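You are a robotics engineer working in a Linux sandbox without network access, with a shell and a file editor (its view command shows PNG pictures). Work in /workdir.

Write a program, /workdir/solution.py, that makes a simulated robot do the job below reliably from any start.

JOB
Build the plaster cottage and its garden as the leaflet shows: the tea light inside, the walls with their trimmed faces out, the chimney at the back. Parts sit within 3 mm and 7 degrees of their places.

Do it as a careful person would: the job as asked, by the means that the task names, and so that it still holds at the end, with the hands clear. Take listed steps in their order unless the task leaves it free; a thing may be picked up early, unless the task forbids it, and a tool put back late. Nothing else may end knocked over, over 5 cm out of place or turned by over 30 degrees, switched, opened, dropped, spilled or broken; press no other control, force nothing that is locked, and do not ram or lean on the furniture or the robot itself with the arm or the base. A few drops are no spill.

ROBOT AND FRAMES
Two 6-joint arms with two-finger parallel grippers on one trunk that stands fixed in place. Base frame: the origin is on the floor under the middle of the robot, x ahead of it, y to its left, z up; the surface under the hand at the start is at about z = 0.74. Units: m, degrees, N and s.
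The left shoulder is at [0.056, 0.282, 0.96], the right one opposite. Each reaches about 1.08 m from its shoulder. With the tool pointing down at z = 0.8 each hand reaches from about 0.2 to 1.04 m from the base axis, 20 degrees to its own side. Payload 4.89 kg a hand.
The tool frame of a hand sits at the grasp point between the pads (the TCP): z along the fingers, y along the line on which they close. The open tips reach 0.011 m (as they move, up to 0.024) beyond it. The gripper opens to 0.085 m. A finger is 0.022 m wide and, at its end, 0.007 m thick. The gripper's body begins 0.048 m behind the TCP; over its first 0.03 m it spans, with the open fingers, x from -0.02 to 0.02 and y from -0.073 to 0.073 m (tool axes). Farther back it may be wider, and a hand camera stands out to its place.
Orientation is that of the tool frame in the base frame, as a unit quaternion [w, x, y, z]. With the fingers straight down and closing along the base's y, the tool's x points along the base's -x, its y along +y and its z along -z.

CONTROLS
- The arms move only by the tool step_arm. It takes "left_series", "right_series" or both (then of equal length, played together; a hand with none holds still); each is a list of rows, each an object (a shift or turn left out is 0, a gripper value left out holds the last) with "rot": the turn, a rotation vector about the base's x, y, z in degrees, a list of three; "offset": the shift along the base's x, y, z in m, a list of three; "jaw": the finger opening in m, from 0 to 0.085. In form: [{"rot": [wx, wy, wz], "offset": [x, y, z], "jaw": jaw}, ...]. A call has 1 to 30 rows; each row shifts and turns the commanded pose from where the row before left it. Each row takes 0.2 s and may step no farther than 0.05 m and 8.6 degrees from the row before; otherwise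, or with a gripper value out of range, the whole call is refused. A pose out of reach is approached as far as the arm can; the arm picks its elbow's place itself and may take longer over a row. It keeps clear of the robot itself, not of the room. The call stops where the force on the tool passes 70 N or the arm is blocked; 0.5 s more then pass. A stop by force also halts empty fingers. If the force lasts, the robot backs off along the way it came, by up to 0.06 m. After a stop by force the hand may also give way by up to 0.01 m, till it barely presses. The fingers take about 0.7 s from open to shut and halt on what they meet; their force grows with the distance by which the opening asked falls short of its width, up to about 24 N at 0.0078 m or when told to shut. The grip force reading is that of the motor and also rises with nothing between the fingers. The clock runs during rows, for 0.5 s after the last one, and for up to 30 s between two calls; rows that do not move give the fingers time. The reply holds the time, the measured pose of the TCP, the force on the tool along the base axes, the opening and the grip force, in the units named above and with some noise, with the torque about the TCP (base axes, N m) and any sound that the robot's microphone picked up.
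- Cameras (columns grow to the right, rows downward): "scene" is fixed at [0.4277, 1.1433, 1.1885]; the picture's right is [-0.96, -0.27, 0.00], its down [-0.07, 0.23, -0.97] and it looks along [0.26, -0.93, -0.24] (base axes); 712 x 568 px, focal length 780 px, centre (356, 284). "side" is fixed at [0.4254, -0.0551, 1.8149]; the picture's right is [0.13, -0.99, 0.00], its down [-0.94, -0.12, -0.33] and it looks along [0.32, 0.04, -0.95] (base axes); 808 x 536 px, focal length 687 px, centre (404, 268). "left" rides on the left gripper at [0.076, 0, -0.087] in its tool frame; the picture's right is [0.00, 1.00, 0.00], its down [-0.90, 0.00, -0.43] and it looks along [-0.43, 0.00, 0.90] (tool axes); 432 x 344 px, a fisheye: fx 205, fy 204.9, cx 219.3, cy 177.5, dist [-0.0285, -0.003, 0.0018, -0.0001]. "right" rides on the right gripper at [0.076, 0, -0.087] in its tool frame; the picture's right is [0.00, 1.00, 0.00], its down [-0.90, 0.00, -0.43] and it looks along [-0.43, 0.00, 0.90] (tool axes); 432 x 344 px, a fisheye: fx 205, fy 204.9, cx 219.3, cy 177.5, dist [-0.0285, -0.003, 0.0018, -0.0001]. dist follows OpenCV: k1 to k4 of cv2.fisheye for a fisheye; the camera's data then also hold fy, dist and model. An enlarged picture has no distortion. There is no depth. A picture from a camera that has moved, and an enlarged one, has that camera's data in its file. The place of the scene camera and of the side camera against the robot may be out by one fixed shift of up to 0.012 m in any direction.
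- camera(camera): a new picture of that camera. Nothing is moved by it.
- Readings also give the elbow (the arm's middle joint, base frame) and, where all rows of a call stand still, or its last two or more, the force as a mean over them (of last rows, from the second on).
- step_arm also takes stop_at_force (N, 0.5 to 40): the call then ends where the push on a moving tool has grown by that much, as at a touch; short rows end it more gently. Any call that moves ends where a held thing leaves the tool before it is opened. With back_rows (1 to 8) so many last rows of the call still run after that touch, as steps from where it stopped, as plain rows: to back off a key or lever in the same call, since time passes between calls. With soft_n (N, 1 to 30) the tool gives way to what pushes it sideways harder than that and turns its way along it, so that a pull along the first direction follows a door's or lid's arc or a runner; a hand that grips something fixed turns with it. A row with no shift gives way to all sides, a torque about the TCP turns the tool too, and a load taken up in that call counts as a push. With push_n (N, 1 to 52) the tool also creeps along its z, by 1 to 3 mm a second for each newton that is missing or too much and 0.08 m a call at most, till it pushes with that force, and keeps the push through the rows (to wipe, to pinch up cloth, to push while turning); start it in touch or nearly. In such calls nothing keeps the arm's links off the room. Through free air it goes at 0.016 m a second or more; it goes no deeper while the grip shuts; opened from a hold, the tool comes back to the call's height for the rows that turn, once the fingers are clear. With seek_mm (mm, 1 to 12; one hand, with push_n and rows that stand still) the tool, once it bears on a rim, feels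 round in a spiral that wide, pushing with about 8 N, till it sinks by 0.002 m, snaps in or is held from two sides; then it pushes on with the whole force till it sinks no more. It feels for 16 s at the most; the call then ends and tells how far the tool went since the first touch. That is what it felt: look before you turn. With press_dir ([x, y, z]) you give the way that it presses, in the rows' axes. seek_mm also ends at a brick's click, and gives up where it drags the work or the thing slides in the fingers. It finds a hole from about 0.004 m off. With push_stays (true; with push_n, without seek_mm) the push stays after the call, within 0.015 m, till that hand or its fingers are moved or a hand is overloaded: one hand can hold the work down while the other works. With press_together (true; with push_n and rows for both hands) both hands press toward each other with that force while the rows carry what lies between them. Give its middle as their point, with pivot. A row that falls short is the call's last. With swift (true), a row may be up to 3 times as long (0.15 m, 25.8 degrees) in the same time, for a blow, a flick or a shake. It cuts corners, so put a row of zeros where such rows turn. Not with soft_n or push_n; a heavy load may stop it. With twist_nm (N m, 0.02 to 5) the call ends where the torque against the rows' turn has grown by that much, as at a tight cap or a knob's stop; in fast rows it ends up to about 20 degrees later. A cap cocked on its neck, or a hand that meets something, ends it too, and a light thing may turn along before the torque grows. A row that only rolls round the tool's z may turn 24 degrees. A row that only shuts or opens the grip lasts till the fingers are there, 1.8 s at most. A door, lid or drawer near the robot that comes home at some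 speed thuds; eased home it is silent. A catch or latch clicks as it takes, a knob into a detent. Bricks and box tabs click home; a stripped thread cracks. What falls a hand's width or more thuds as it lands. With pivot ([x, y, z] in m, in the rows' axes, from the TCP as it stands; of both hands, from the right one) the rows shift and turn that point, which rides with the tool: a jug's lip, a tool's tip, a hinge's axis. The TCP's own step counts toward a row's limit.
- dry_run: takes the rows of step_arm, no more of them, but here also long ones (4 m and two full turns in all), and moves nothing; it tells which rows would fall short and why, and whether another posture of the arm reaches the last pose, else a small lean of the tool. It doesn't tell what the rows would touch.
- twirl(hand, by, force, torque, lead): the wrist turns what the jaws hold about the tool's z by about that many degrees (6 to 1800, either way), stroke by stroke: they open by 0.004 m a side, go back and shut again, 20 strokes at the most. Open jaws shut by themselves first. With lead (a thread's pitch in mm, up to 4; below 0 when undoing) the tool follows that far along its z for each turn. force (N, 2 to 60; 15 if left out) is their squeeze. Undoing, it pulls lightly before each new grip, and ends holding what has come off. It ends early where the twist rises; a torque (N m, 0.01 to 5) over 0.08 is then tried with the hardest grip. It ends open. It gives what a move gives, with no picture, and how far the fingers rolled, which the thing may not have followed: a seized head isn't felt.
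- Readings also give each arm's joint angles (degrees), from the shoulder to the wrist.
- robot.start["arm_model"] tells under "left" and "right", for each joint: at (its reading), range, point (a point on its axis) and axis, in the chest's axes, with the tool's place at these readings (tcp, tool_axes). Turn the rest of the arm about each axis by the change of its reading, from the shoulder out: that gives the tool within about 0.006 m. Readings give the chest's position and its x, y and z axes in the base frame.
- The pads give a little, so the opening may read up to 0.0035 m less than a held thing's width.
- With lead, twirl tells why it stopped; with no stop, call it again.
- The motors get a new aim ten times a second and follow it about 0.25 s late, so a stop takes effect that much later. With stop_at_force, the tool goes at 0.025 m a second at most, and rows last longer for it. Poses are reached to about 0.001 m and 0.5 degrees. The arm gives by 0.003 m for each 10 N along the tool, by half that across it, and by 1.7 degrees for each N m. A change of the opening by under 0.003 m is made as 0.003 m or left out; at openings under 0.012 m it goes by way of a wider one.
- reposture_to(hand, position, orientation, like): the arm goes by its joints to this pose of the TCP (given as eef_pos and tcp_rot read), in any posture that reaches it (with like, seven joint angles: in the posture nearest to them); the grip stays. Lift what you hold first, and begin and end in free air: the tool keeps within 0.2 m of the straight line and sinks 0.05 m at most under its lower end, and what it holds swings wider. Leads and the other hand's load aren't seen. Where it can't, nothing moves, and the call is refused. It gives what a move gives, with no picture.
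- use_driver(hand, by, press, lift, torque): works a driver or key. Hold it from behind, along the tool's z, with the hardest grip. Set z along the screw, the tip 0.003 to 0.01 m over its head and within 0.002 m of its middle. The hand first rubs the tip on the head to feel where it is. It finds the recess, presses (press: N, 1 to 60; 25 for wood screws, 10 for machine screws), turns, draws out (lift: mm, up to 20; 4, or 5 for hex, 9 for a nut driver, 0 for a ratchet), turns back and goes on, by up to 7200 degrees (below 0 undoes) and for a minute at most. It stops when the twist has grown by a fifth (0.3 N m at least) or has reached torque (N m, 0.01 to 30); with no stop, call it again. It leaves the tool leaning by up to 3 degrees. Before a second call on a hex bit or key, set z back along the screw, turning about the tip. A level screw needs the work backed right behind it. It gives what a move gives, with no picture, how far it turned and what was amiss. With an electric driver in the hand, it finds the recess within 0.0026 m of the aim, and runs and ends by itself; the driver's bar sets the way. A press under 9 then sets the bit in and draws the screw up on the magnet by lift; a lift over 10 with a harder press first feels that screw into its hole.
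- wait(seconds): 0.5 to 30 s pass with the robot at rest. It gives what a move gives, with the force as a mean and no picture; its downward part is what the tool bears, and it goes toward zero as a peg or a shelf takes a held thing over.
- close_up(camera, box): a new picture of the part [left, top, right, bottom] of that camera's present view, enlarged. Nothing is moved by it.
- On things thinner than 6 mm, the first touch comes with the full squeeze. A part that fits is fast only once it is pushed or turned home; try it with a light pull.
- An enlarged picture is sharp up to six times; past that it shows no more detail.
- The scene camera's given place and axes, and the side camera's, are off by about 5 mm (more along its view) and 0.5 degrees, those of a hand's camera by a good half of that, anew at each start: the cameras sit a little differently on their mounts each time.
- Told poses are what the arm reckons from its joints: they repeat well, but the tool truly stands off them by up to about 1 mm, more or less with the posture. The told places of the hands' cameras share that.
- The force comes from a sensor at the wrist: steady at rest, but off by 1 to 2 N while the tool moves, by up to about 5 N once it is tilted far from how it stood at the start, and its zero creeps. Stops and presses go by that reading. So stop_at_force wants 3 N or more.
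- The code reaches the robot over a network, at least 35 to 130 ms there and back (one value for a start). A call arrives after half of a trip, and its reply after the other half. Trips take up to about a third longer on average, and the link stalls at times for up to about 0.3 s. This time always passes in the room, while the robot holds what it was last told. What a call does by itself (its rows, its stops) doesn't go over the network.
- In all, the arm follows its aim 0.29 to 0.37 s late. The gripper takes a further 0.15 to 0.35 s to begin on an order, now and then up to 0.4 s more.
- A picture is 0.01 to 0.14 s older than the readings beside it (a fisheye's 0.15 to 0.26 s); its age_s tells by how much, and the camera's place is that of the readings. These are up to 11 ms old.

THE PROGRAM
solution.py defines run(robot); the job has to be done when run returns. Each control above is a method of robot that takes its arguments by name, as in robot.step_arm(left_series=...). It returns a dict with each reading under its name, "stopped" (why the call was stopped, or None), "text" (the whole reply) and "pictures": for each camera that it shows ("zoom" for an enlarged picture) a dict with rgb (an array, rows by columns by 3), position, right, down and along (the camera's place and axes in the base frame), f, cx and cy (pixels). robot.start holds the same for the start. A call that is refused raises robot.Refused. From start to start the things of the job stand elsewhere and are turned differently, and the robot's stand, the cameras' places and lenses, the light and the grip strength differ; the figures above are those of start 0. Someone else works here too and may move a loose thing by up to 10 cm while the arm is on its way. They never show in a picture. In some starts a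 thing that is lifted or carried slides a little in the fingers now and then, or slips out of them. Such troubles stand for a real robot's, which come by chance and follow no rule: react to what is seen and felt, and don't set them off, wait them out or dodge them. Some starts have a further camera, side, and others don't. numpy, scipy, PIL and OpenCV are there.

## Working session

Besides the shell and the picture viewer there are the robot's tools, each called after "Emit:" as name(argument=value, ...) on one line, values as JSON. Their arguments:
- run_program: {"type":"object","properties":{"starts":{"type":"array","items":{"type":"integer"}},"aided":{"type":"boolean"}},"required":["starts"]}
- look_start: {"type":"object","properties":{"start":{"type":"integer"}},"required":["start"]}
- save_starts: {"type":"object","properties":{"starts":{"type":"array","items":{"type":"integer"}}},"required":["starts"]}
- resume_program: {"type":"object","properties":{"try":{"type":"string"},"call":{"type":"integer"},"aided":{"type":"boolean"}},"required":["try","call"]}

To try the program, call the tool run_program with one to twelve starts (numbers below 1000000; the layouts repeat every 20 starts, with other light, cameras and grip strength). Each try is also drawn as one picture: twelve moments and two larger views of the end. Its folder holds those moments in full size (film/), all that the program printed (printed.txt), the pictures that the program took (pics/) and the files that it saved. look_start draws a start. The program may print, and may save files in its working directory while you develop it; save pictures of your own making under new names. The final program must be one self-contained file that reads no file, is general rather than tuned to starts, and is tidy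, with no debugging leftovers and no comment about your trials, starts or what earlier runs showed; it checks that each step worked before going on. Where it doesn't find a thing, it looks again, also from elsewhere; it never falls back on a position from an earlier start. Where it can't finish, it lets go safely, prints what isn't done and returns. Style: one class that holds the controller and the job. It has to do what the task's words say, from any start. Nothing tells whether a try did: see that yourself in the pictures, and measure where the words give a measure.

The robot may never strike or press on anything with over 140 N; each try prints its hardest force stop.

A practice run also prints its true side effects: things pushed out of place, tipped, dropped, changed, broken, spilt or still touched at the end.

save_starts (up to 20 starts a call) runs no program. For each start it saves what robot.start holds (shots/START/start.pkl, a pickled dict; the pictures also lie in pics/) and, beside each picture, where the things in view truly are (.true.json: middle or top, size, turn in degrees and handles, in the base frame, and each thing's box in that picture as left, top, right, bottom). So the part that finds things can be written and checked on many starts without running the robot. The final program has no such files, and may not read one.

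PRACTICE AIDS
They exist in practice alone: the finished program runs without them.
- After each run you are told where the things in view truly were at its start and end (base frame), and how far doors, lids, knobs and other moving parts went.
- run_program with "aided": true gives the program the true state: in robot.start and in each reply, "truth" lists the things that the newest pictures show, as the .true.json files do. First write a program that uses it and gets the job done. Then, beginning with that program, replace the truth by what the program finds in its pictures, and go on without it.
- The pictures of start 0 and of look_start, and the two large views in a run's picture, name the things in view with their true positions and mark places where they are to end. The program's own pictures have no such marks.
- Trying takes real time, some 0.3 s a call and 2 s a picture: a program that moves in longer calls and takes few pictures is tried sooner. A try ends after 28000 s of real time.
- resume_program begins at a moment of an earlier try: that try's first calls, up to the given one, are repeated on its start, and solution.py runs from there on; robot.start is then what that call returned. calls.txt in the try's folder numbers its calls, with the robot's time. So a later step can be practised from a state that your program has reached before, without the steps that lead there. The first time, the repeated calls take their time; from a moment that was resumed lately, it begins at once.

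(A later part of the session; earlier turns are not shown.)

```bash
cd /workdir && cat src/h_robot.py src/j_job.py
```

```text
# ---------------------------------------------------------------- the controller and the job

TABLE, TABLE_TINT = 0.74, np.array([0.93, 1.0, 1.05])
NEAREST_WALL = -0.55
TRAVEL_LEVEL = 0.125
PARKS = {"right": (0.36, -0.33, 1.05), "left": (0.33, 0.48, 1.05)}
TILES = [(0.93, -0.28), (0.93, -0.5), (0.93, -0.72), (0.67, -0.72), (0.67, -0.5), (0.67, -0.28),
         (0.67, -0.05), (0.93, -0.05), (0.93, 0.18), (0.67, 0.18)]
TILE_RADIUS = 0.175
FROM_ABOVE, FROM_ASIDE, FROM_ELSEWHERE = (16, 26, 36, 46), (36, 44), (4, 22, 30, 42)
KIT = ("leaflet", "base", "rack", "roof", "tree", "tree", "toadstool", "frog", "light", "chimney")
FURNISHINGS = ("leaflet", "base", "rack")
SEATED, SURE, LIKELY = 0.76, 0.52, 0.3
TOUCH, DRIFT_GAIN = 4.0, 0.25
TRIAL_LEANS = [(0, 0), (0.12, 0.12), (-0.12, -0.12), (-0.12, 0.12), (0.12, -0.12)]
# Plaster cracks in a hard grip, so the jaws are asked for little less than a part's width, and least for a thin part.
SQUEEZE, THIN_SQUEEZE, SLIP = 3.5 * MM, 2.6 * MM, 1.4 * MM
THIN, APPROACH = 12 * MM, 22 * MM
# A thin part would turn between the pads in a grip weaker than this, so the jaws are then asked to close further.
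FIRM_GRIP, NARROWEST = 12.0, 2 * MM
NUDGES = MM * np.array([(0, 0), (2, 0), (-2, 0), (0, 1.3), (0, -1.3), (1.2, 0.7), (-1.2, -0.7), (1.2, -0.7),
                        (-1.2, 0.7), (0, 0), (4, 0), (-4, 0)])
# Parts that no seat centres are held to this share of the allowed misfit, a little more with each move.
UNGUIDED = {"frog": 0.68, "roof": 0.55}
MOVES, ATTEMPTS, ROUNDS = 6, 7, 3


class CottageBuilder:
    """The controller and the job. A step that doesn't work out raises RuntimeError, and its part is begun afresh."""

    def __init__(self, robot):
        self.robot, self.readings = robot, robot.start
        self.setbacks = (RuntimeError, ValueError, robot.Refused)
        self.hands = {}
        for name in HANDS:
            lens, tool = make_view(robot.start["pictures"][name], np.eye(4), 1), self.tool(name)
            self.hands[name] = Record(name=name, aim=tool, opening=WIDEST, lens=lens, seat=invert(tool) @ lens.told,
                                      mount=np.eye(4), calibrated=False,
                                      balance=colour_balance(lens, TABLE, TABLE_TINT))
        self.hand = None
        self.load = None
        self.lifts = 0
        self.things = []
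        self.table = Record(pose=upright(0, 0, TABLE), place=None, front=np.inf)
        for kind in KIT:
            self.add(kind)
        self.leaflet, self.base, self.rack = self.things[:3]
        self.wall = min(NEAREST_WALL, posture("right", self.tool("right")).links[:, 1].min() - LINK_RADIUS - 0.025)

    # ------------------------------------------------------------ what is known of the things

    def add(self, kind, frame=None, support=None):
        thing = Record(kind=kind, shape=SHAPES[kind], pose=None, support=support, place=None, lost=True, hunted=False,
                       failed=[], obstacles=[])
        self.things.append(thing)
        if frame is not None:
            self.settle(thing, frame)

    def settle(self, thing, frame):
        """Notes a thing's pose; what stands on it goes with it."""
        for other in self.things:
            if other.support is thing:
                self.settle(other, frame @ invert(thing.pose) @ other.pose)
        if thing.pose is None:
            self.table.front = min(self.table.front, carry(frame, thing.shape.corners)[:, 0].min())
        touchable = UP * 2 * MM * (thing.kind == "base")
        thing.pose, thing.lost = frame, False
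        thing.obstacles = [make_obstacle(carry(frame, piece) - touchable) for piece in thing.shape.pieces]

    def miss(self, thing):
        """Notes that a thing has to be found again, and returns the setback that this is."""
        thing.lost, thing.support, thing.place, thing.obstacles = True, None, None, []
        return RuntimeError(f"the {thing.kind} isn't where it was")

    def known(self, thing):
        """Whether the poses of a thing and of all that bears it are sure."""
        return not thing.lost and (thing.support is None or self.known(thing.support))

    def riders(self, thing):
        """All that stands on a thing, directly or not."""
        return [rider for other in self.things if other.support is thing for rider in (other, *self.riders(other))]

    def obstacles(self, but=None):
        room = [box((0, 2), (-2, 2), [TABLE]), box((-1, 2), (-2, self.wall), [3])]
        standing = [thing for thing in self.things if thing is not but]
        if self.load:
            held = self.load.part
            standing = [thing for thing in standing if thing is not held and thing.support is not held]
        return [make_obstacle(piece) for piece in room] + [piece for thing in standing for piece in thing.obstacles]

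    def blockers(self, but=None):
        """What may hide a thing: all the others whose poses are sure."""
        return [(thing.pose, thing.shape.solid, (12 if thing is self.leaflet else 1.5) * MM) for thing in self.things
                if thing is not but and self.known(thing)]

    # ------------------------------------------------------------ moving

    def tool(self, name=None):
        name = name or self.hand.name
        w, x, y, z = self.readings[name + "_tcp_rot"]
        return pose(self.readings[name + "_eef_pos"], Rotation.from_quat([x, y, z, w]).as_rotvec())

    def gap(self):
        return self.readings[self.hand.name + "_gripper_width"]

    def step(self, rows, **options):
        self.readings = self.robot.step_arm(**{self.hand.name + "_series": rows}, **options)

    def play(self, tools, **options):
        """Sends one row for each pose; False if the robot stopped on the way."""
        rows = [{"offset": (end - start)[:3, 3].tolist(), "rot": (turn_between(start, end) / DEG).tolist(),
                 "jaw": self.hand.opening} for start, end in zip([self.hand.aim, *tools], tools)]
        self.hand.aim = tools[-1]
        for first in range(0, len(rows), ROWS_A_CALL):
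            self.step(rows[first:first + ROWS_A_CALL], **options)
            if self.readings["stopped"]:
                self.hand.aim = self.tool()
                return False
        return True

    def near(self, goal):
        return length((goal - self.tool())[:3, 3]) < 2 * MM and length(turn_between(self.tool(), goal)) < DEG

    def go(self, *stops, step=ROW_SHIFT):
        """Moves through free air by way of these poses and comes to rest at the last."""
        for _ in range(3):
            tools = [self.hand.aim]
            for stop in stops:
                tools += between(self.hand.name, tools[-1], stop, step)
            if not self.play(tools[1:] + [stops[-1]]):
                raise RuntimeError("the arm was " + self.readings["stopped"])
            for _ in range(4):
                if self.near(stops[-1]):
                    self.hand.aim = blend(self.hand.aim, self.tool(), DRIFT_GAIN)
                    return
                self.readings = self.robot.wait(seconds=0.5)
            self.hand.aim, stops = self.tool(), stops[-1:]
        raise RuntimeError("the arm fell short")

    def line_up(self, goal, point):
        """Puts a point that rides with the tool closely over where the goal has it.

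        The joints move in small jumps, so slightly different leans about that point are tried.
        """
        for k, lean in enumerate(TRIAL_LEANS):
            self.go(goal @ pose(point) @ pose(turn=(*np.radians(lean), 0)) @ pose(-point), step=0.01)
            if length((carry(self.tool(), point) - carry(goal, point))[:2]) < (0.35 + 0.07 * k) * MM:
                break

    def feel(self, offset, step):
        """Moves slowly by the offset; False if something is met on the way."""
        start, way = self.hand.aim, unit(offset)
        free = self.play(between(self.hand.name, start, shifted(start, offset), step), stop_at_force=TOUCH)
        if not free:
            self.hand.aim = shifted(start, way * (way @ (self.tool() - start)[:3, 3]))
        return free

    def set_fingers(self, opening):
        self.hand.opening = opening
        self.play([self.hand.aim])

    def cargo(self):
        """Points on the hand and on what it holds, in the tool's axes."""
        if self.load is None:
            return gripper(self.hand.opening).skin
        shape = self.load.part.shape
        points = carry(self.load.held, np.vstack([shape.corners, shape.points]))
        return np.vstack([gripper(self.load.grip.width).skin, points])

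    def aloft(self, tool, level=TRAVEL_LEVEL):
        """The pose, raised till the hand and its load are at that level over the table, and within reach."""
        lowest = carry(tool, self.cargo())[:, 2].min()
        return within_reach(self.hand.name, shifted(tool, UP * max(0.0, TABLE + level - lowest)))

    def above(self, tool, least):
        """The nearest pose over this one, at least so much higher, where the hand and its load are well clear."""
        skin = self.cargo() if self.load else np.vstack([self.cargo(), gripper(WIDEST).skin])
        obstacles = self.obstacles()
        for lift in np.arange(least, 0.16, 0.01):
            raised = within_reach(self.hand.name, shifted(tool, way_up(tool) * lift), LEAST_SPARE)
            if clearance(carry(raised, skin), obstacles, 0.02) > 0.011:
                break
        return raised

    def berth(self, tool):
        """The pose, or one a little to its side from which the load passes its neighbours better going up or down."""
        points, obstacles = carry(tool, self.cargo()), self.obstacles()
        offsets = np.vstack([np.zeros(3), post(oval(0, 0, 7 * MM, count=8), [0])])
        best = max(offsets, key=lambda offset: clearance(points + offset, obstacles, 6 * MM) - 0.3 * length(offset))
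        return within_reach(self.hand.name, shifted(tool, best), LEAST_SPARE)

    def rise(self):
        """Lifts the hand, and its load, clear of all that is near."""
        lifted = shifted(self.hand.aim, way_up(self.hand.aim) * 0.014)
        stops = [within_reach(self.hand.name, lifted, LEAST_SPARE)]
        if self.load and not np.allclose(self.berth(lifted), stops[0]):
            stops.append(self.berth(lifted))
        self.go(*stops, self.above(stops[-1], 0.008), step=0.014)

    def travel(self, goal):
        """Moves to a pose in free air, over the top of everything unless it is close by."""
        name, start, skin, obstacles = self.hand.name, self.hand.aim, self.cargo(), self.obstacles()
        levels = (0, TRAVEL_LEVEL, 0.18, 0.24, 0.3)[int(length((goal - start)[:2, 3]) > 0.08):]
        wanted = min(0.02, room_for(name, [start, goal], skin, obstacles) - 2 * MM)
        for share, inward, level in product((1, 0.4), (0, 0.12), levels):
            first, last = self.aloft(start, level), self.aloft(goal, level)
            drawn = [shifted(tool, unit(-tool[:3, 3] * [1, 1, 0]) * inward) for tool in (first, last) if inward]
            stops = [start, first, *drawn, last, goal]
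            stops = [start] + [stop for before, stop in zip(stops, stops[1:]) if not np.allclose(before, stop)]
            tools = np.array([start] + [tool for pair in zip(stops, stops[1:]) for tool in between(name, *pair, 0.015)])
            reachable = posture(name, tools).spare.min() > LEAST_SPARE / 2
            if reachable and room_for(name, tools, skin, obstacles) >= wanted * share:
                return self.go(*stops[1:] or [goal])
        raise RuntimeError("no clear way for the hand")

    def park(self):
        self.hand.opening = WIDEST
        self.travel(shifted(pointing_down(), PARKS[self.hand.name]))

    def use(self, name):
        """Makes this the working hand, with the other one out of its way."""
        if self.hand is None:
            self.hand = self.hands[HANDS[1 - HANDS.index(name)]]
        if self.hand.name != name:
            self.park()
            self.hand = self.hands[name]

    # ------------------------------------------------------------ where parts can go

    def placed(self, name):
        return next((thing for thing in self.things if thing.place == name), None)

    def spot(self, name):
        """A place of the leaflet, as a seat on what bears it."""
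        kind, x, y, z, yaw = PLACES[name]
        if kind == "chimney":
            return make_spot(self.placed("roof"), upright(0, PEG * MM, RIDGE_TOP * MM), kind, name)
        outward = pose((0, -0.4 * MM * kind.endswith("gable"), 0))
        return make_spot(self.base, upright(x * MM, y * MM, z * MM, yaw * DEG) @ outward, kind, name)

    def free_slots(self, part):
        """The empty slots of the rack, and for a gable those of the base, that would take a panel either way round."""
        slots = [(self.rack, x, y) for size, x, y in RACK_SLOTS if part.kind.endswith(size)]
        if part.kind.endswith("gable"):
            slots += [(self.base, x, y) for kind, x, y, _, _ in PLACES.values() if kind.endswith("gable")]
        others = [thing.pose[:3, 3] for thing in self.things if thing is not part and thing.support]
        spots = [make_spot(support, upright(x * MM, y * MM, FLOOR * MM, yaw), "panel")
                 for support, x, y in slots for yaw in (0, np.pi)]
        return [spot for spot in spots
                if all(length(other - (spot.support.pose @ spot.seat)[:3, 3]) > 0.02 for other in others)]

    def snags(self, part, point):
        """Poses in which a part may be stuck in the seats near a point; a panel may stand aslant on a slot's rim."""
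        seats = [self.base.pose @ upright(x * MM, y * MM, z * MM, yaw * DEG)
                 for kind, x, y, z, yaw in PLACES.values() if kind == part.kind]
        seats += [spot.support.pose @ spot.seat for spot in self.free_slots(part)]
        middle, slants = part.shape.middle, SLANTS if part.kind in PANELS else [0]
        return [seat @ pose(middle + UP * max(4, abs(slant) / 2) * MM, Y * slant * DEG) @ pose(-middle)
                for seat in seats if length((seat[:3, 3] - point)[:2]) < 0.06 for slant in slants]

    def rests(self, part, tilts=(0,)):
        """Spots of free table where a part can be set down at these tilts."""
        obstacles, radius = self.obstacles(part)[1:], part.shape.radius
        grid = box(np.arange(self.table.front + radius + 0.01, 0.96, 0.025), np.arange(-0.55, 0.25, 0.025),
                   [TABLE + 5 * MM])
        rooms = np.array([clearance(point[None], obstacles, radius + 0.06) - radius for point in grid])
        chosen = []
        for k in np.argsort(length(grid[:, :2] - (0.68, -0.15)) - 5 * rooms):
            if rooms[k] > 0.01 and len(chosen) < 6 and all(length(grid[k] - point) > 0.1 for point in chosen):
                chosen.append(grid[k])
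        return [make_spot(self.table, upright(x, y, 0, yaw) @ tipped(part.kind, tilt), "table") for x, y, _ in chosen
                for tilt in tilts for yaw in np.arange(0, (2 * np.pi if tilt else period(part.kind)) or DEG, 30 * DEG)]

    def scene(self, part):
        return Record(kind=part.kind, obstacles=self.obstacles(part), hand=self.hand.name, failed=part.failed, known={})

    def plan(self, parts, spot):
        """The easiest of the parts to bring to the spot, and its next move; a fallen one is first stood up."""
        options = []
        for part in parts:
            if tilt_of(part.pose) < LEANING:
                goals, rests = [spot], self.free_slots(part) or self.rests(part)
            else:
                goals, rests = self.rests(part), self.rests(part, TILTS[part.kind][0])
            move = goals and first_move(self.scene(part), part.pose, goals, rests)
            if move:
                options.append((part, move))
            elif part.hunted:
                self.miss(part)
        if not options:
            raise RuntimeError(f"no {parts[0].kind} can be reached")
        return min(options, key=lambda option: option[1].cost)

    # ------------------------------------------------------------ moving one part

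    def holds(self):
        """Whether something keeps the fingers from the opening asked."""
        return self.gap() > self.hand.opening + SLIP

    def take(self, part, grip):
        """Grips a part and lifts it clear."""
        tool = part.pose @ grip.tool
        self.hand.opening = grip.opening
        self.travel(self.above(tool, 0.02))
        view = self.picture(carry(part.pose, part.shape.corners * 1.5))
        found = judge(view, part.kind, part.pose, 3 * MM, 3 * DEG, self.blockers(part))
        if found.count and found.share < 0.4:
            raise self.miss(part)
        part.failed.append(grip)
        if not self.feel((tool - self.hand.aim)[:3, 3] + way_up(tool) * 4 * MM, 4 * MM):
            raise self.miss(part)
        self.go(tool)
        slack = (invert(self.tool()) @ tool)[:3, 3] * [1, 0, 1]
        self.set_fingers(grip.width - (THIN_SQUEEZE if grip.width < THIN else SQUEEZE))
        if not self.holds() or self.gap() > grip.width + 2 * MM:
            self.set_fingers(grip.opening)
            raise self.miss(part)
        if grip.width < THIN and self.readings[self.hand.name + "_grip_force"] < FIRM_GRIP:
            self.set_fingers(NARROWEST)
        part.support, part.place, part.hunted, part.failed = None, None, False, []
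        held = shifted(invert(grip.tool), slack)
        self.load = Record(part=part, grip=grip, gripped=held, held=held)
        self.lifts += 1
        self.rise()

    def in_hand(self, view):
        """The part's pose in the tool's axes as the view shows it; as last known where the view can't tell."""
        load, shape = self.load, self.load.part.shape
        if load.grip.width < THIN:
            pads = view.tool @ pose((0, 0, tip_reach(load.grip.width) - 8 * MM))
            pads[:3, 0], pads[:3, 2] = np.cross(way_up(pads), pads[:3, 1]), -way_up(pads)
            found = fit_edge_on(view, shape, view.tool @ load.gripped, pads)
            if found.change[1] < MM and abs(found.change[2]) < 5.5 * DEG:
                found.pose = view.tool @ load.gripped
        else:
            found = fit([view], shape, view.tool @ load.gripped, [0, 0, 9 * MM, 0, 0, 0])
        return invert(view.tool) @ found.pose if found.share > 0.5 else load.held

    def sight(self, move, shift):
        """Renews, from one picture, how far the part has slid between the pads and where its seat is."""
        load, support = self.load, move.spot.support
        goal = support.pose @ move.seat
        view = self.picture(np.vstack([carry(self.tool() @ load.held, load.part.shape.corners * 1.2),
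                                       post(oval(*goal[:2, 3], load.part.shape.radius + 0.04), [goal[2, 3]])]))
        if not self.holds():
            raise RuntimeError(f"the {load.part.kind} slipped")
        load.held = self.in_hand(view)
        self.settle(load.part, view.tool @ load.held)
        if support is not self.table and not self.confirm(view, support, shift, shift / 0.15):
            raise self.miss(support)

    def seek(self, width):
        """Feels round for the hole in a spiral, with a light push."""
        self.step([{"jaw": self.hand.opening}] * 3, push_n=7, seek_mm=width, press_dir=[0, 0, -1])
        self.hand.aim = self.tool()

    def leeway(self):
        """How far past its seat to feel for it, given that the part may have slid less than it seems."""
        return 6 * MM + length((self.load.held - self.load.gripped)[:3, 3])

    def narrows(self, move):
        """How far over its seat the held part first comes close to the seat's rim or to a neighbour."""
        points, obstacles = carry(move.spot.support.pose @ move.seat, self.load.part.shape.points), self.obstacles()
        heights = np.arange(0.1, move.spot.entry + 4 * MM, -2 * MM)
        tight = (height for height in heights if clearance(points + UP * height, obstacles, 0.01) < 3.5 * MM)
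        return next(tight, move.spot.entry)

    def put(self, move):
        """Carries the held part to its seat, feels it home and lets go."""
        spot, part, start = move.spot, self.load.part, self.narrows(move) + APPROACH

        def over(height, nudge=(0, 0)):
            return shifted(spot.support.pose @ move.seat @ pose((*nudge, 0)), UP * height) @ invert(self.load.held)

        def short():
            return (self.tool() - over(0))[2, 3]

        self.travel(self.above(self.aloft(over(start)), 0))
        self.sight(move, 8 * MM)
        hover = self.berth(over(start))
        self.go(self.above(hover, 0.01), hover, step=0.03)
        rim = 0.0
        for touches, nudge in enumerate(NUDGES):
            self.sight(move, 3 * MM)
            before = spot.support.pose
            self.line_up(over(start, nudge), self.load.held[:3, 3])
            touched = not self.feel(-UP * (start + self.leeway()), 1.4 * MM)
            if not self.holds():
                raise RuntimeError(f"the {part.kind} slipped")
            if touched and short() < spot.entry + 0.012:
                rim = max(rim, self.tool()[2, 3])
                if spot.seek and touches >= spot.touches and short() > 3.5 * MM:
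                    self.seek(spot.seek)
                if abs(short()) < spot.home or rim - self.tool()[2, 3] > spot.entry - 2.5 * MM:
                    break
            self.go(shifted(self.hand.aim, UP * (start - short())), step=0.006)
        else:
            raise RuntimeError(f"the {part.kind} doesn't go into its place")
        if spot.support.place:
            self.sight(move, 5 * MM)
            self.go(shifted(self.hand.aim, (before - spot.support.pose)[:3, 3]), step=MM)
            self.settle(spot.support, before)
        self.let_go(spot.support.pose @ move.seat, None if spot.support is self.table else spot.support)

    def let_go(self, frame, support=None):
        load, self.load = self.load, None
        self.set_fingers(load.grip.opening)
        load.part.support = support
        self.settle(load.part, frame)
        self.rise()

    def recover(self):
        """Frees the hand after a setback: a dropped part is noted as lost, a held one is set down on the table."""
        self.readings = self.robot.wait(seconds=1)
        self.hand.aim = self.tool()
        if self.load and not self.holds() and self.hand.opening > THIN + SQUEEZE:
            self.set_fingers(self.hand.opening - SQUEEZE)
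        if self.load and not self.holds():
            self.settle(self.load.part, self.tool() @ self.load.held)
            self.miss(self.load.part)
            self.load = None
        self.rise()
        if self.load:
            self.survey()
            part, grip = self.load.part, self.load.grip
            rests = self.rests(part, (0, *TILTS[part.kind][0]))
            start = shifted(pointing_down(), PARKS[self.hand.name]) @ invert(grip.tool)
            move = rests and best_move(self.scene(part), start, rests, np.inf, [grip], [self.hand.name])
            if not move:
                raise RuntimeError(f"there is no room to set the {part.kind} down")
            self.put(move)

    # ------------------------------------------------------------ the whole job

    def misfit(self, part, spot):
        """How far a part is from its seat, as a share of what is allowed."""
        off = invert(spot.support.pose @ spot.seat) @ part.pose
        turn = wrap(heading(off), period(part.kind)) if period(part.kind) else 0.0
        return max(length(off[:3, 3]) / (3 * MM), np.hypot(turn, tilt_of(off)) / (7 * DEG))

    def fill(self, name):
        """Moves a part, by as many steps as it takes, till it is seen to sit in one place of the leaflet.

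        A seat that guides its part can only leave it too high, which shows from aside; the frog is seen from above.
        """
        spot = self.spot(name)
        parts = [part for part in self.things if part.kind == PLACES[name][0] and part.place in (None, name)]
        for part in parts:
            part.place = None
        for moves in range(MOVES):
            part = min(parts, key=lambda part: self.misfit(part, spot))
            if self.misfit(part, spot) < 2:
                part.support = spot.support
                least = SURE if part.hunted or part.kind in ("fence", "roof") else SEATED
                self.inspect(part, FROM_ABOVE if part.kind == "frog" else FROM_ASIDE, least)
                allowed = 1 if self.riders(part) else min(1, UNGUIDED.get(part.kind, 1) + 0.05 * moves)
                if self.misfit(part, spot) < allowed:
                    part.place = name
                    return
            in_the_way = length((spot.support.pose @ spot.seat - part.pose)[:3, 3]) < part.shape.radius
            part, move = self.plan([part] if in_the_way else parts, spot)
            self.use(move.hand)
            before = part.pose
            self.inspect(part, FROM_ABOVE)
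            if length((part.pose - before)[:3, 3]) < 5 * MM and length(turn_between(before, part.pose)) < 4 * DEG:
                self.use(move.hand)
                self.take(part, move.grip)
                self.put(move)
        raise RuntimeError("it doesn't come to its place")

    def persist(self, name):
        """Fills a place, starting afresh after each setback; False if that doesn't help."""
        for attempt in range(ATTEMPTS):
            try:
                if attempt:
                    self.recover()
                self.survey()
                for earlier in takewhile(lambda other: other != name, PLACES):
                    if not self.placed(earlier):
                        self.fill(earlier)
                self.fill(name)
                return True
            except self.setbacks as setback:
                print(f"{name}: {setback}")
        return False

    def finish(self, names):
        """Fills these places in their order, then goes over them again till no part has had to be moved."""
        for _ in range(ROUNDS):
            lifts = self.lifts
            if not all(self.persist(name) for name in names):
                return False
            if self.lifts == lifts:
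                break
        return True

    def withdraw(self):
        """Lowers anything still held till it bears, lets go and parks the hand."""
        try:
            self.readings = self.robot.wait(seconds=0.5)
            self.hand.aim = self.tool()
            if self.load:
                self.feel(UP * (TABLE - carry(self.tool(), self.cargo())[:, 2].min()), 3 * MM)
                self.let_go(self.tool() @ self.load.held)
            self.rise()
            self.park()
        except self.setbacks as setback:
            print(f"parking: {setback}")

    def build(self):
        """Follows the leaflet; the walls are checked before the roof hides them."""
        names = list(PLACES)
        roof = names.index("roof")
        if self.persist(names[0]) and self.finish(names[1:roof]):
            self.finish(names[roof:])
        self.withdraw()
        missing = [name for name in names if not self.placed(name)]
        print("Not done: " + ", ".join(missing) if missing else "The cottage and its garden are built.")


def run(robot):
    CottageBuilder(robot).build()
```

```bash
cd /workdir && cat z_spy.py; cat t67.py; grep -n -i "frog" runs/053_start150/log.txt | head -60; ls runs/053_start150 | tr '\n' ' ' | head -c 3000
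```

```text
import pickle,traceback,time
np.set_printoptions(precision=1,suppress=True,linewidth=200)
NAMES={'garden base':'base','panel rack':'rack','door gable':'door gable','heart gable':'heart gable','window wall':'wall','picket fence':'fence','cottage roof':'roof','chimney':'chimney','battery tea light':'light','garden tree':'tree','toadstool':'toadstool','pond frog':'frog','leaflet':'leaflet'}
LOG=open('log.txt','w',buffering=1)
def log(*a): print(*a,file=LOG)
def desc(T): return np.r_[T[:3,3]*1000,np.cross(UP,T[:3,2])[:2]/DEG,heading(T)/DEG]
def delta(A,B): return np.r_[(B-A)[:3,3]*1000,turn_between(A,B)/DEG]
class Spy:
    def __init__(s,r): s.r=r; s.start=r.start; s.Refused=r.Refused; s.truth=r.start.get('truth'); s.pic=None; s.calls=0; s.stop=None
    def __getattr__(s,k):
        def f(**a):
            o=getattr(s.r,k)(**a); s.calls+=1
            if o.get('pictures'): s.pic=list(o['pictures'].values())[0]
            if o.get('truth') is not None: s.truth=o['truth']
            if o.get('stopped') and 'as was asked' not in o['stopped'] and 'it sank' not in o['stopped']: log('   STOP',s.calls,o['stopped'][:300]); s.stop=1
            if o.get('heard'): log('   SOUND',s.calls,o['heard'])
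            return o
        return f
B=[None]
_judge=judge
def judge(view,kind,frame,shift,turn,blockers,rise=0.):
    f=_judge(view,kind,frame,shift,turn,blockers,rise); view.last=f
    if shift==3*MM and turn==3*DEG: B[0].L(f'v{view.n} hover',kind,f'share {f.share:.2f} merit {f.merit:.2f} n {f.count}',delta(frame,f.pose)[[0,1,5]],B[0].err(kind,frame))
    return f
_hunt=hunt
def hunt(views,kind,frames,blockers):
    f=_hunt(views,kind,frames,blockers); pickle.dump((kind,[v.n for v in views],f.pose),open('h%03d.pkl'%views[0].n,'wb')); B[0].L('HUNT',[v.n for v in views],kind,f'merit {f.merit:.2f} share {f.share:.2f} whole {f.whole:.2f} tilt {tilt_of(f.pose)/DEG:.0f}',desc(f.pose),B[0].err(kind,f.pose)); return f
FAULTS=[]
SNAGS=[]
SNAG=True
INJECT=False
ONLY=None
class Saver(CottageBuilder):
    n=0
    def L(s,*a): log(f"{s.readings['t']:.0f}s c{s.robot.calls} {s.hand.name[0] if s.hand else ''}",*a)
    def err(s,kind,T):
        c=carry(T,SHAPES[kind].middle); ts=[t for t in s.robot.truth or [] if NAMES.get(t['name'])==kind]
        if not ts or kind=='leaflet': return ''
        t=min(ts,key=lambda t:length(c-t['centre']))
        return f"err {(c-t['centre'])*1000} yaw {wrap(heading(T)-t['yaw']*DEG,period(kind) or 1e-9)/DEG:.1f} tilt {t['tilt']}"
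    def picture(self,points=None):
        v=super().picture(points); v.n=self.n
        p=dict(self.robot.pic); p.update(truth=self.robot.truth,tool=v.tool,jaw=self.gap(),hand=self.hand.name,balance=self.hand.balance,mount=self.hand.mount,
            things=[(t.kind,t.pose,t.place) for t in self.things if not t.lost],lost=[(t.kind,t.pose) for t in self.things if t.lost],wall=self.wall,table=TABLE,held=(self.load.part.kind,self.load.gripped) if self.load else None,t=self.readings['t'])
        p['rgb']=cv2.imencode('.png',np.ascontiguousarray(p['rgb']))[1]
        pickle.dump(p,open('v%03d.pkl'%self.n,'wb')); self.n+=1
        return v
    def calibrate(s,thing):
        v=super().calibrate(thing); s.L('calibrated',delta(np.eye(4),s.hand.mount),'z %.4f'%thing.pose[2,3],s.err(thing.kind,thing.pose)); return v
    def sighting(s,view,thing):
        f=super().sighting(view,thing)
        if f and f.merit>.2: s.L(f'v{view.n} sighting',thing.kind,'%.2f'%f.merit,s.err(thing.kind,f.pose))
        return f
    def confirm(s,view,thing,*a,**k):
        b=thing.pose; r=super().confirm(view,thing,*a,**k); f=view.last
        s.L(f'v{view.n} confirm',thing.kind,'' if r else 'FAIL',f'merit {f.merit:.2f} share {f.share:.2f} n {f.count} d',delta(b,f.pose)[[0,1,5]],s.err(thing.kind,f.pose)); return r
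    def plan(s,parts,spot):
        c=time.process_time(); p,m=super().plan(parts,spot); s.L('== PLAN',spot.place,m.hand,'relay' if not m.spot.place else '',f'cost {m.cost:.1f}',desc(m.grip.tool),'w %.0f'%(m.grip.width*1000),'at',desc(p.pose),'cpu %.0f'%(time.process_time()-c)); s.name=spot.place; return p,m
    def line_up(s,goal,point):
        c=s.robot.calls; super().line_up(goal,point); s.L('  line',s.robot.calls-c,(carry(s.tool(),point)-carry(goal,point))*1000,delta(goal,s.tool())[3:],'spare %.0f'%(posture(s.hand.name,s.tool()).spare*1000))
    def feel(s,offset,step):
        g=shifted(s.hand.aim,offset); r=super().feel(offset,step); s.L('  feel',r,'load' if s.load else '',delta(g,s.tool()),np.array(s.readings[s.hand.name+'_force'])); return r
    def true_of(s):
        T=s.tool()@s.load.gripped; c=carry(T,s.load.part.shape.middle); ts=[t for t in s.robot.truth or [] if NAMES.get(t['name'])==s.load.part.kind]
        if not ts: return None,None
        t=min(ts,key=lambda t:length(c-t['centre'])); e=(np.array(t['centre'])-c)*1000; y=s.tool()[:3,1]
        return np.array([e@unit(np.cross(y,UP)),e@y,e[2]]),t
    def in_hand(s,view):
        H=super().in_hand(view); e,t=s.true_of(); P=view.tool@s.load.gripped; Q=view.tool@H; y=view.tool[:3,1]; ax=unit(np.cross(y,UP))
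        m=s.load.part.shape.middle; dc=(carry(Q,m)-carry(P,m))*1000
        s.L(f'v{view.n}   in hand {s.load.part.kind} centre',np.array([dc@ax,dc[2]]),'foot %.1f'%((Q-P)[:3,3]@ax*1000),'turn %.1f'%(turn_between(P,Q)@y/DEG),*(('true',e,'tilt',t['tilt']) if t else ())); return H
    def seek(s,w):
        z=s.tool(); super().seek(w); s.L('  SEEK',delta(z,s.tool())[:3],str(s.readings['stopped'])[30:90])
    def rise(s):
        if s.load and not hasattr(s.load,'e'):
            s.load.e=s.true_of()[0]; s.L('  gripped',s.load.part.kind,s.load.e,'gap %.1f'%(s.gap()*1000),s.readings[s.hand.name+'_grip_force'])
            f=next((f for f in SNAGS if f[0]==s.name and f[1]=='rack'),None)
            if f:
                SNAGS.remove(f); s.L('INJECT',f); part=s.load.part
                s.go(shifted(s.hand.aim,UP*.012),shifted(s.hand.aim,UP*f[3]+part.pose[:3,0]*f[2]),step=.01)
                s.let_go(s.tool()@s.load.held); raise s.miss(part)
        super().rise()
    def put(s,move):
        f=next((f for f in SNAGS if f[0]==move.spot.place and f[1]=='place'),None)
        if not f: return super().put(move)
        SNAGS.remove(f); s.L('INJECT',f); spot=move.spot; d=(0,f[2]/2.5,0) if 'wall' in f[0] else (f[2],0,0)
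        over=lambda h:shifted(spot.support.pose@move.seat@pose(d),UP*h)@invert(s.load.held)
        s.travel(s.above(s.aloft(over(.11)),0)); s.sight(move,8*MM); s.go(over(.11)); s.feel(-UP*.11,2*MM); s.let_go(spot.support.pose@move.seat,spot.support)
    def drop(s,how):
        s.L('INJECT',how); o=s.hand.opening; s.load.e=None
        row={'jaw':min(.085,s.load.grip.width+.006)}
        s.robot.step_arm(**{s.hand.name+'_series':[row]}); s.robot.wait(seconds=.5)
        s.readings=s.robot.step_arm(**{s.hand.name+'_series':[{'jaw':o}]}); raise RuntimeError('INJECTED')
    def travel(s,goal):
        f=next((f for f in FAULTS if s.load and f[0]==s.name and hasattr(s.load,'e')),None)
        if f:
            FAULTS.remove(f)
            if f[1]: super().travel(s.above(blend(s.hand.aim,goal,f[1]),0))
            s.drop(f)
        super().travel(goal)
    def play(s,tools,**o):
        r=super().play(tools,**o)
        if s.load and getattr(s.load,'e',None) is not None:
            e,t=s.true_of()
            if t and abs(e[2]-s.load.e[2])>1.9: s.L('  TRUE-SLIDE',s.load.part.kind,e-s.load.e,'tilt',t['tilt'],'gap %.1f'%(s.gap()*1000),'z %.3f'%t['centre'][2],'rows',len(tools)); s.load.e=e
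        return r
    def misfit(s,part,spot):
        r=super().misfit(part,spot)
        if r<3 and (r>1e-6) and getattr(s,'mf',None)!=r: s.L('misfit %.2f'%r,spot.place,desc(invert(spot.support.pose@spot.seat)@part.pose)); s.mf=r
        return r
    def recover(s):
        s.L('RECOVER',traceback.format_exc().splitlines()[-1]); super().recover()
    def miss(s,thing):
        s.L('MISS',thing.kind,traceback.extract_stack()[-2].name,traceback.extract_stack()[-2].lineno); return super().miss(thing)
    def locate(s,part,point):
        s.L('LOCATE',part.kind,'%.3f %.3f'%tuple(point)); return super().locate(part,point)
def run(robot):
    b=B[0]=Saver(Spy(robot))
    if INJECT:
        rng=np.random.default_rng(int(robot.start['pictures']['left']['rgb'].sum())); names=list(PLACES)
        FAULTS.extend((names[k],float(rng.choice([0,0,.15,.4]))) for k in rng.choice(13,4,replace=False)); log('FAULTS',FAULTS)
    if SNAG:
        rng=np.random.default_rng(int(robot.start['pictures']['left']['rgb'].sum())); names=[n for n in PLACES if PLACES[n][0] in PANELS]
        SNAGS.extend((names[k],str(rng.choice(['rack','place'])),float(rng.choice([-1,1])*rng.uniform(3,9)*MM),float(rng.uniform(.012,.03))) for k in rng.choice(6,4,replace=False)); log('SNAGS',SNAGS)
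    try: b.build()
    except Exception: log(traceback.format_exc()); print(traceback.format_exc()[-100:])
    b.L('END')
from t60 import *
from multiprocessing import Pool
def case(c):
    if c==150:
        d='041_start150'; ns=(172,174,176); kind='wall'; base=upright(.834,-.211,TABLE,-90*DEG); pl=list(PLACES)[:3]; at='left wall'
    if c==170:
        d='051_start170'; ns=(192,194,197); kind='door gable'; base=upright(.833,-.214,TABLE,-90*DEG); pl=list(PLACES)[:2]; at='front gable'
    if c==153:
        d='051_start153'; ns=(168,171,173); kind='wall'; base=upright(.788,-.072,TABLE,118*DEG); pl=[]; at=None
    views=[pv(d,n) for n in ns]; rack=upright(.689,.239,TABLE,-72*DEG) if c==153 else upright(.824,.108,TABLE,-104*DEG)
    if c==153: mount,rack=calibrate(views,SHAPES['rack'],rack,np.eye(4),TABLE,[])
    else: mount,base=calibrate(views,SHAPES['base'],base,np.eye(4),TABLE,[])
    for v in views: v.camera=v.told@mount
    b=mkb([('base',base),('rack',rack)],'right'); b.table.front=.55
    for n in pl:
        s=b.spot(n); b.add(PLACES[n][0],base@s.seat,b.base); b.things[-1].place=n
    sl=lambda x,y:rack@upright(x*MM,y*MM,FLOOR*MM)
    for k,x,y in (('fence',56,-65),('fence',-56,-65),('wall',-56,0)): b.add(k,sl(x,y),b.rack)
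    seat=base@b.spot(at).seat if at else sl(56,0)
    b.add(kind); part=b.things[-1]; c0=np.array([*seat[:2,3],TABLE]); out=[]
    def rep(name,fr):
        t=time.time(); r=hunt(views,kind,fr,b.blockers()); out.append(f'{c} {name} n {len(fr)} {time.time()-t:.1f}s merit {r.merit:.2f} share {r.share:.2f} whole {r.whole:.2f} {desc(invert(seat)@r.pose)}'); return r
    rep('likely',likely_poses(views[0],kind,c0,b.blockers()))
    m=SHAPES[kind].middle
    best=[]
    for s in (0,12,-12,28,-28):
        best.append(rep(f'slant {s}',[seat@pose(m+UP*max(4,.5*abs(s))*MM,(0,s*DEG,0))@pose(-m)]))
    r=max(best,key=lambda r:r.merit); b.settle(part,squared_up(kind,r.pose,TABLE))
    try:
        p,mv=b.plan([part],b.spot(at or 'right wall')); out.append(f'plan {mv.hand} {mv.cost:.1f} {mv.spot.place} {desc(mv.grip.tool)} {mv.grip.width}')
    except RuntimeError as e: out.append(str(e))
    return out,[overlay(v,SHAPES[kind],r.pose,b.blockers(part)) for v in views]
if __name__=='__main__':
    R=Pool(2).map(case,(150,170,153))
    for o,_ in R: print('\n'.join(o))
    show(sum([i for _,i in R[:2]],[]),3,w=450)
11:45s c29 r v12 sighting frog 0.82 err [0.1 1.2 0.1] yaw 2.8 tilt 0
198:586s c306 r == PLAN frog right  cost 5.6 [ 2.   2.7 27.4 -0.  -0.  -0. ] w 28 at [ 583.8 -269.4  740.     0.     0.    97.8] cpu 0
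199:589s c308 r v82 confirm frog  merit 0.78 share 0.81 n 111 d [-1.1 -1.2 -2. ] err [-1.1  0.2  0.1] yaw 0.7 tilt 0
200:592s c310 r v83 hover frog share 0.00 merit 0.00 n 109 [ 0.1 -0.   0. ] err [-31.1  73.2   0.1] yaw 6.7 tilt 0
201:592s c310 r MISS frog take 1723
203:595s c312 r LOCATE frog 0.583 -0.271
204:602s c318 r HUNT [84, 85, 86] frog merit 0.64 share 0.81 whole 1.00 tilt 27 [ 611.6 -343.7  741.1    0.2   25.9   90.9] err [1.  0.2 1.9] yaw 1.9 tilt 0
205:602s c318 r == PLAN frog right relay cost 3.5 [-0.   4.8 27.7 10.8  0.  90. ] w 38 at [ 611.6 -343.7  741.1    0.2   25.9   90.9] cpu 1
206:609s c320 r v87 confirm frog FAIL merit 0.47 share 0.48 n 104 d [-0.9 -0.6 -1.7] err [ 0.  -0.4  1.9] yaw 0.1 tilt 0
207:610s c322 r v88 confirm frog FAIL merit 0.47 share 0.48 n 103 d [-1.  -0.5  2.9] err [-0.  -0.3  1.9] yaw 4.7 tilt 0
208:610s c322 r MISS frog inspect 1640
210:613s c324 r LOCATE frog 0.612 -0.344
211:620s c330 r HUNT [89, 90, 91] frog merit 0.57 share 0.79 whole 1.00 tilt 179 [ 613.3 -343.7  748.     0.8    0.8  -89.3] err [-0.3  0.2 -4.2] yaw -178.3 tilt 0
212:620s c330 r MISS frog plan 1704
214:626s c332 r LOCATE frog 0.613 -0.344
215:634s c338 r HUNT [92, 93, 94] frog merit 0.59 share 0.80 whole 1.00 tilt 179 [ 613.5 -343.7  748.1    0.4    0.7  -89.4] err [-0.2  0.3 -4.1] yaw -178.4 tilt 0
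216:634s c338 r MISS frog plan 1704
218:639s c340 r LOCATE frog 0.613 -0.344
219:647s c346 r HUNT [95, 96, 97] frog merit 0.56 share 0.78 whole 1.00 tilt 177 [ 613.7 -343.5  747.6    0.7    2.7  -89.2] err [ 0.2  0.4 -4.6] yaw -178.2 tilt 0
220:647s c346 r MISS frog plan 1704
222:652s c348 r LOCATE frog 0.614 -0.343
223:660s c354 r HUNT [98, 99, 100] frog merit 0.58 share 0.79 whole 1.00 tilt 177 [ 613.4 -343.6  747.1    0.2    3.1  -88.5] err [ 0.   0.3 -5.2] yaw -177.5 tilt 0
224:660s c354 r MISS frog plan 1704
226:666s c356 r LOCATE frog 0.613 -0.344
227:673s c362 r HUNT [101, 102, 103] frog merit 0.55 share 0.75 whole 1.00 tilt 28 [ 611.3 -344.2  741.2   -0.4   26.6   88.4] err [ 0.7 -0.   1.9] yaw -0.6 tilt 0
228:673s c362 r == PLAN frog right relay cost 3.8 [-0.   5.1 27.6 11.6  0.  90. ] w 38 at [ 611.3 -344.2  741.2   -0.4   26.6   88.4] cpu 1
229:679s c364 r v104 confirm frog FAIL merit 0.48 share 0.48 n 104 d [-0.4 -0.3  1.5] err [ 0.3 -0.4  1.9] yaw 0.9 tilt 0
230:680s c366 r v105 confirm frog FAIL merit 0.43 share 0.43 n 102 d [-1.  -0.2 -0.1] err [-0.3 -0.2  1.9] yaw -0.8 tilt 0
231:680s c366 r MISS frog inspect 1640
calls.txt film film.png h025.pkl h040.pkl h084.pkl h089.pkl h092.pkl h095.pkl h098.pkl h101.pkl log.txt pics printed.txt solution.py v000.pkl v001.pkl v002.pkl v003.pkl v004.pkl v005.pkl v006.pkl v007.pkl v008.pkl v009.pkl v010.pkl v011.pkl v012.pkl v013.pkl v014.pkl v015.pkl v016.pkl v017.pkl v018.pkl v019.pkl v020.pkl v021.pkl v022.pkl v023.pkl v024.pkl v025.pkl v026.pkl v027.pkl v028.pkl v029.pkl v030.pkl v031.pkl v032.pkl v033.pkl v034.pkl v035.pkl v036.pkl v037.pkl v038.pkl v039.pkl v040.pkl v041.pkl v042.pkl v043.pkl v044.pkl v045.pkl v046.pkl v047.pkl v048.pkl v049.pkl v050.pkl v051.pkl v052.pkl v053.pkl v054.pkl v055.pkl v056.pkl v057.pkl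 v058.pkl v059.pkl v060.pkl v061.pkl v062.pkl v063.pkl v064.pkl v065.pkl v066.pkl v067.pkl v068.pkl v069.pkl v070.pkl v071.pkl v072.pkl v073.pkl v074.pkl v075.pkl v076.pkl v077.pkl v078.pkl v079.pkl v080.pkl v081.pkl v082.pkl v083.pkl v084.pkl v085.pkl v086.pkl v087.pkl v088.pkl v089.pkl v090.pkl v091.pkl v092.pkl v093.pkl v094.pkl v095.pkl v096.pkl v097.pkl v098.pkl v099.pkl v100.pkl v101.pkl v102.pkl v103.pkl v104.pkl v105.pkl 
```

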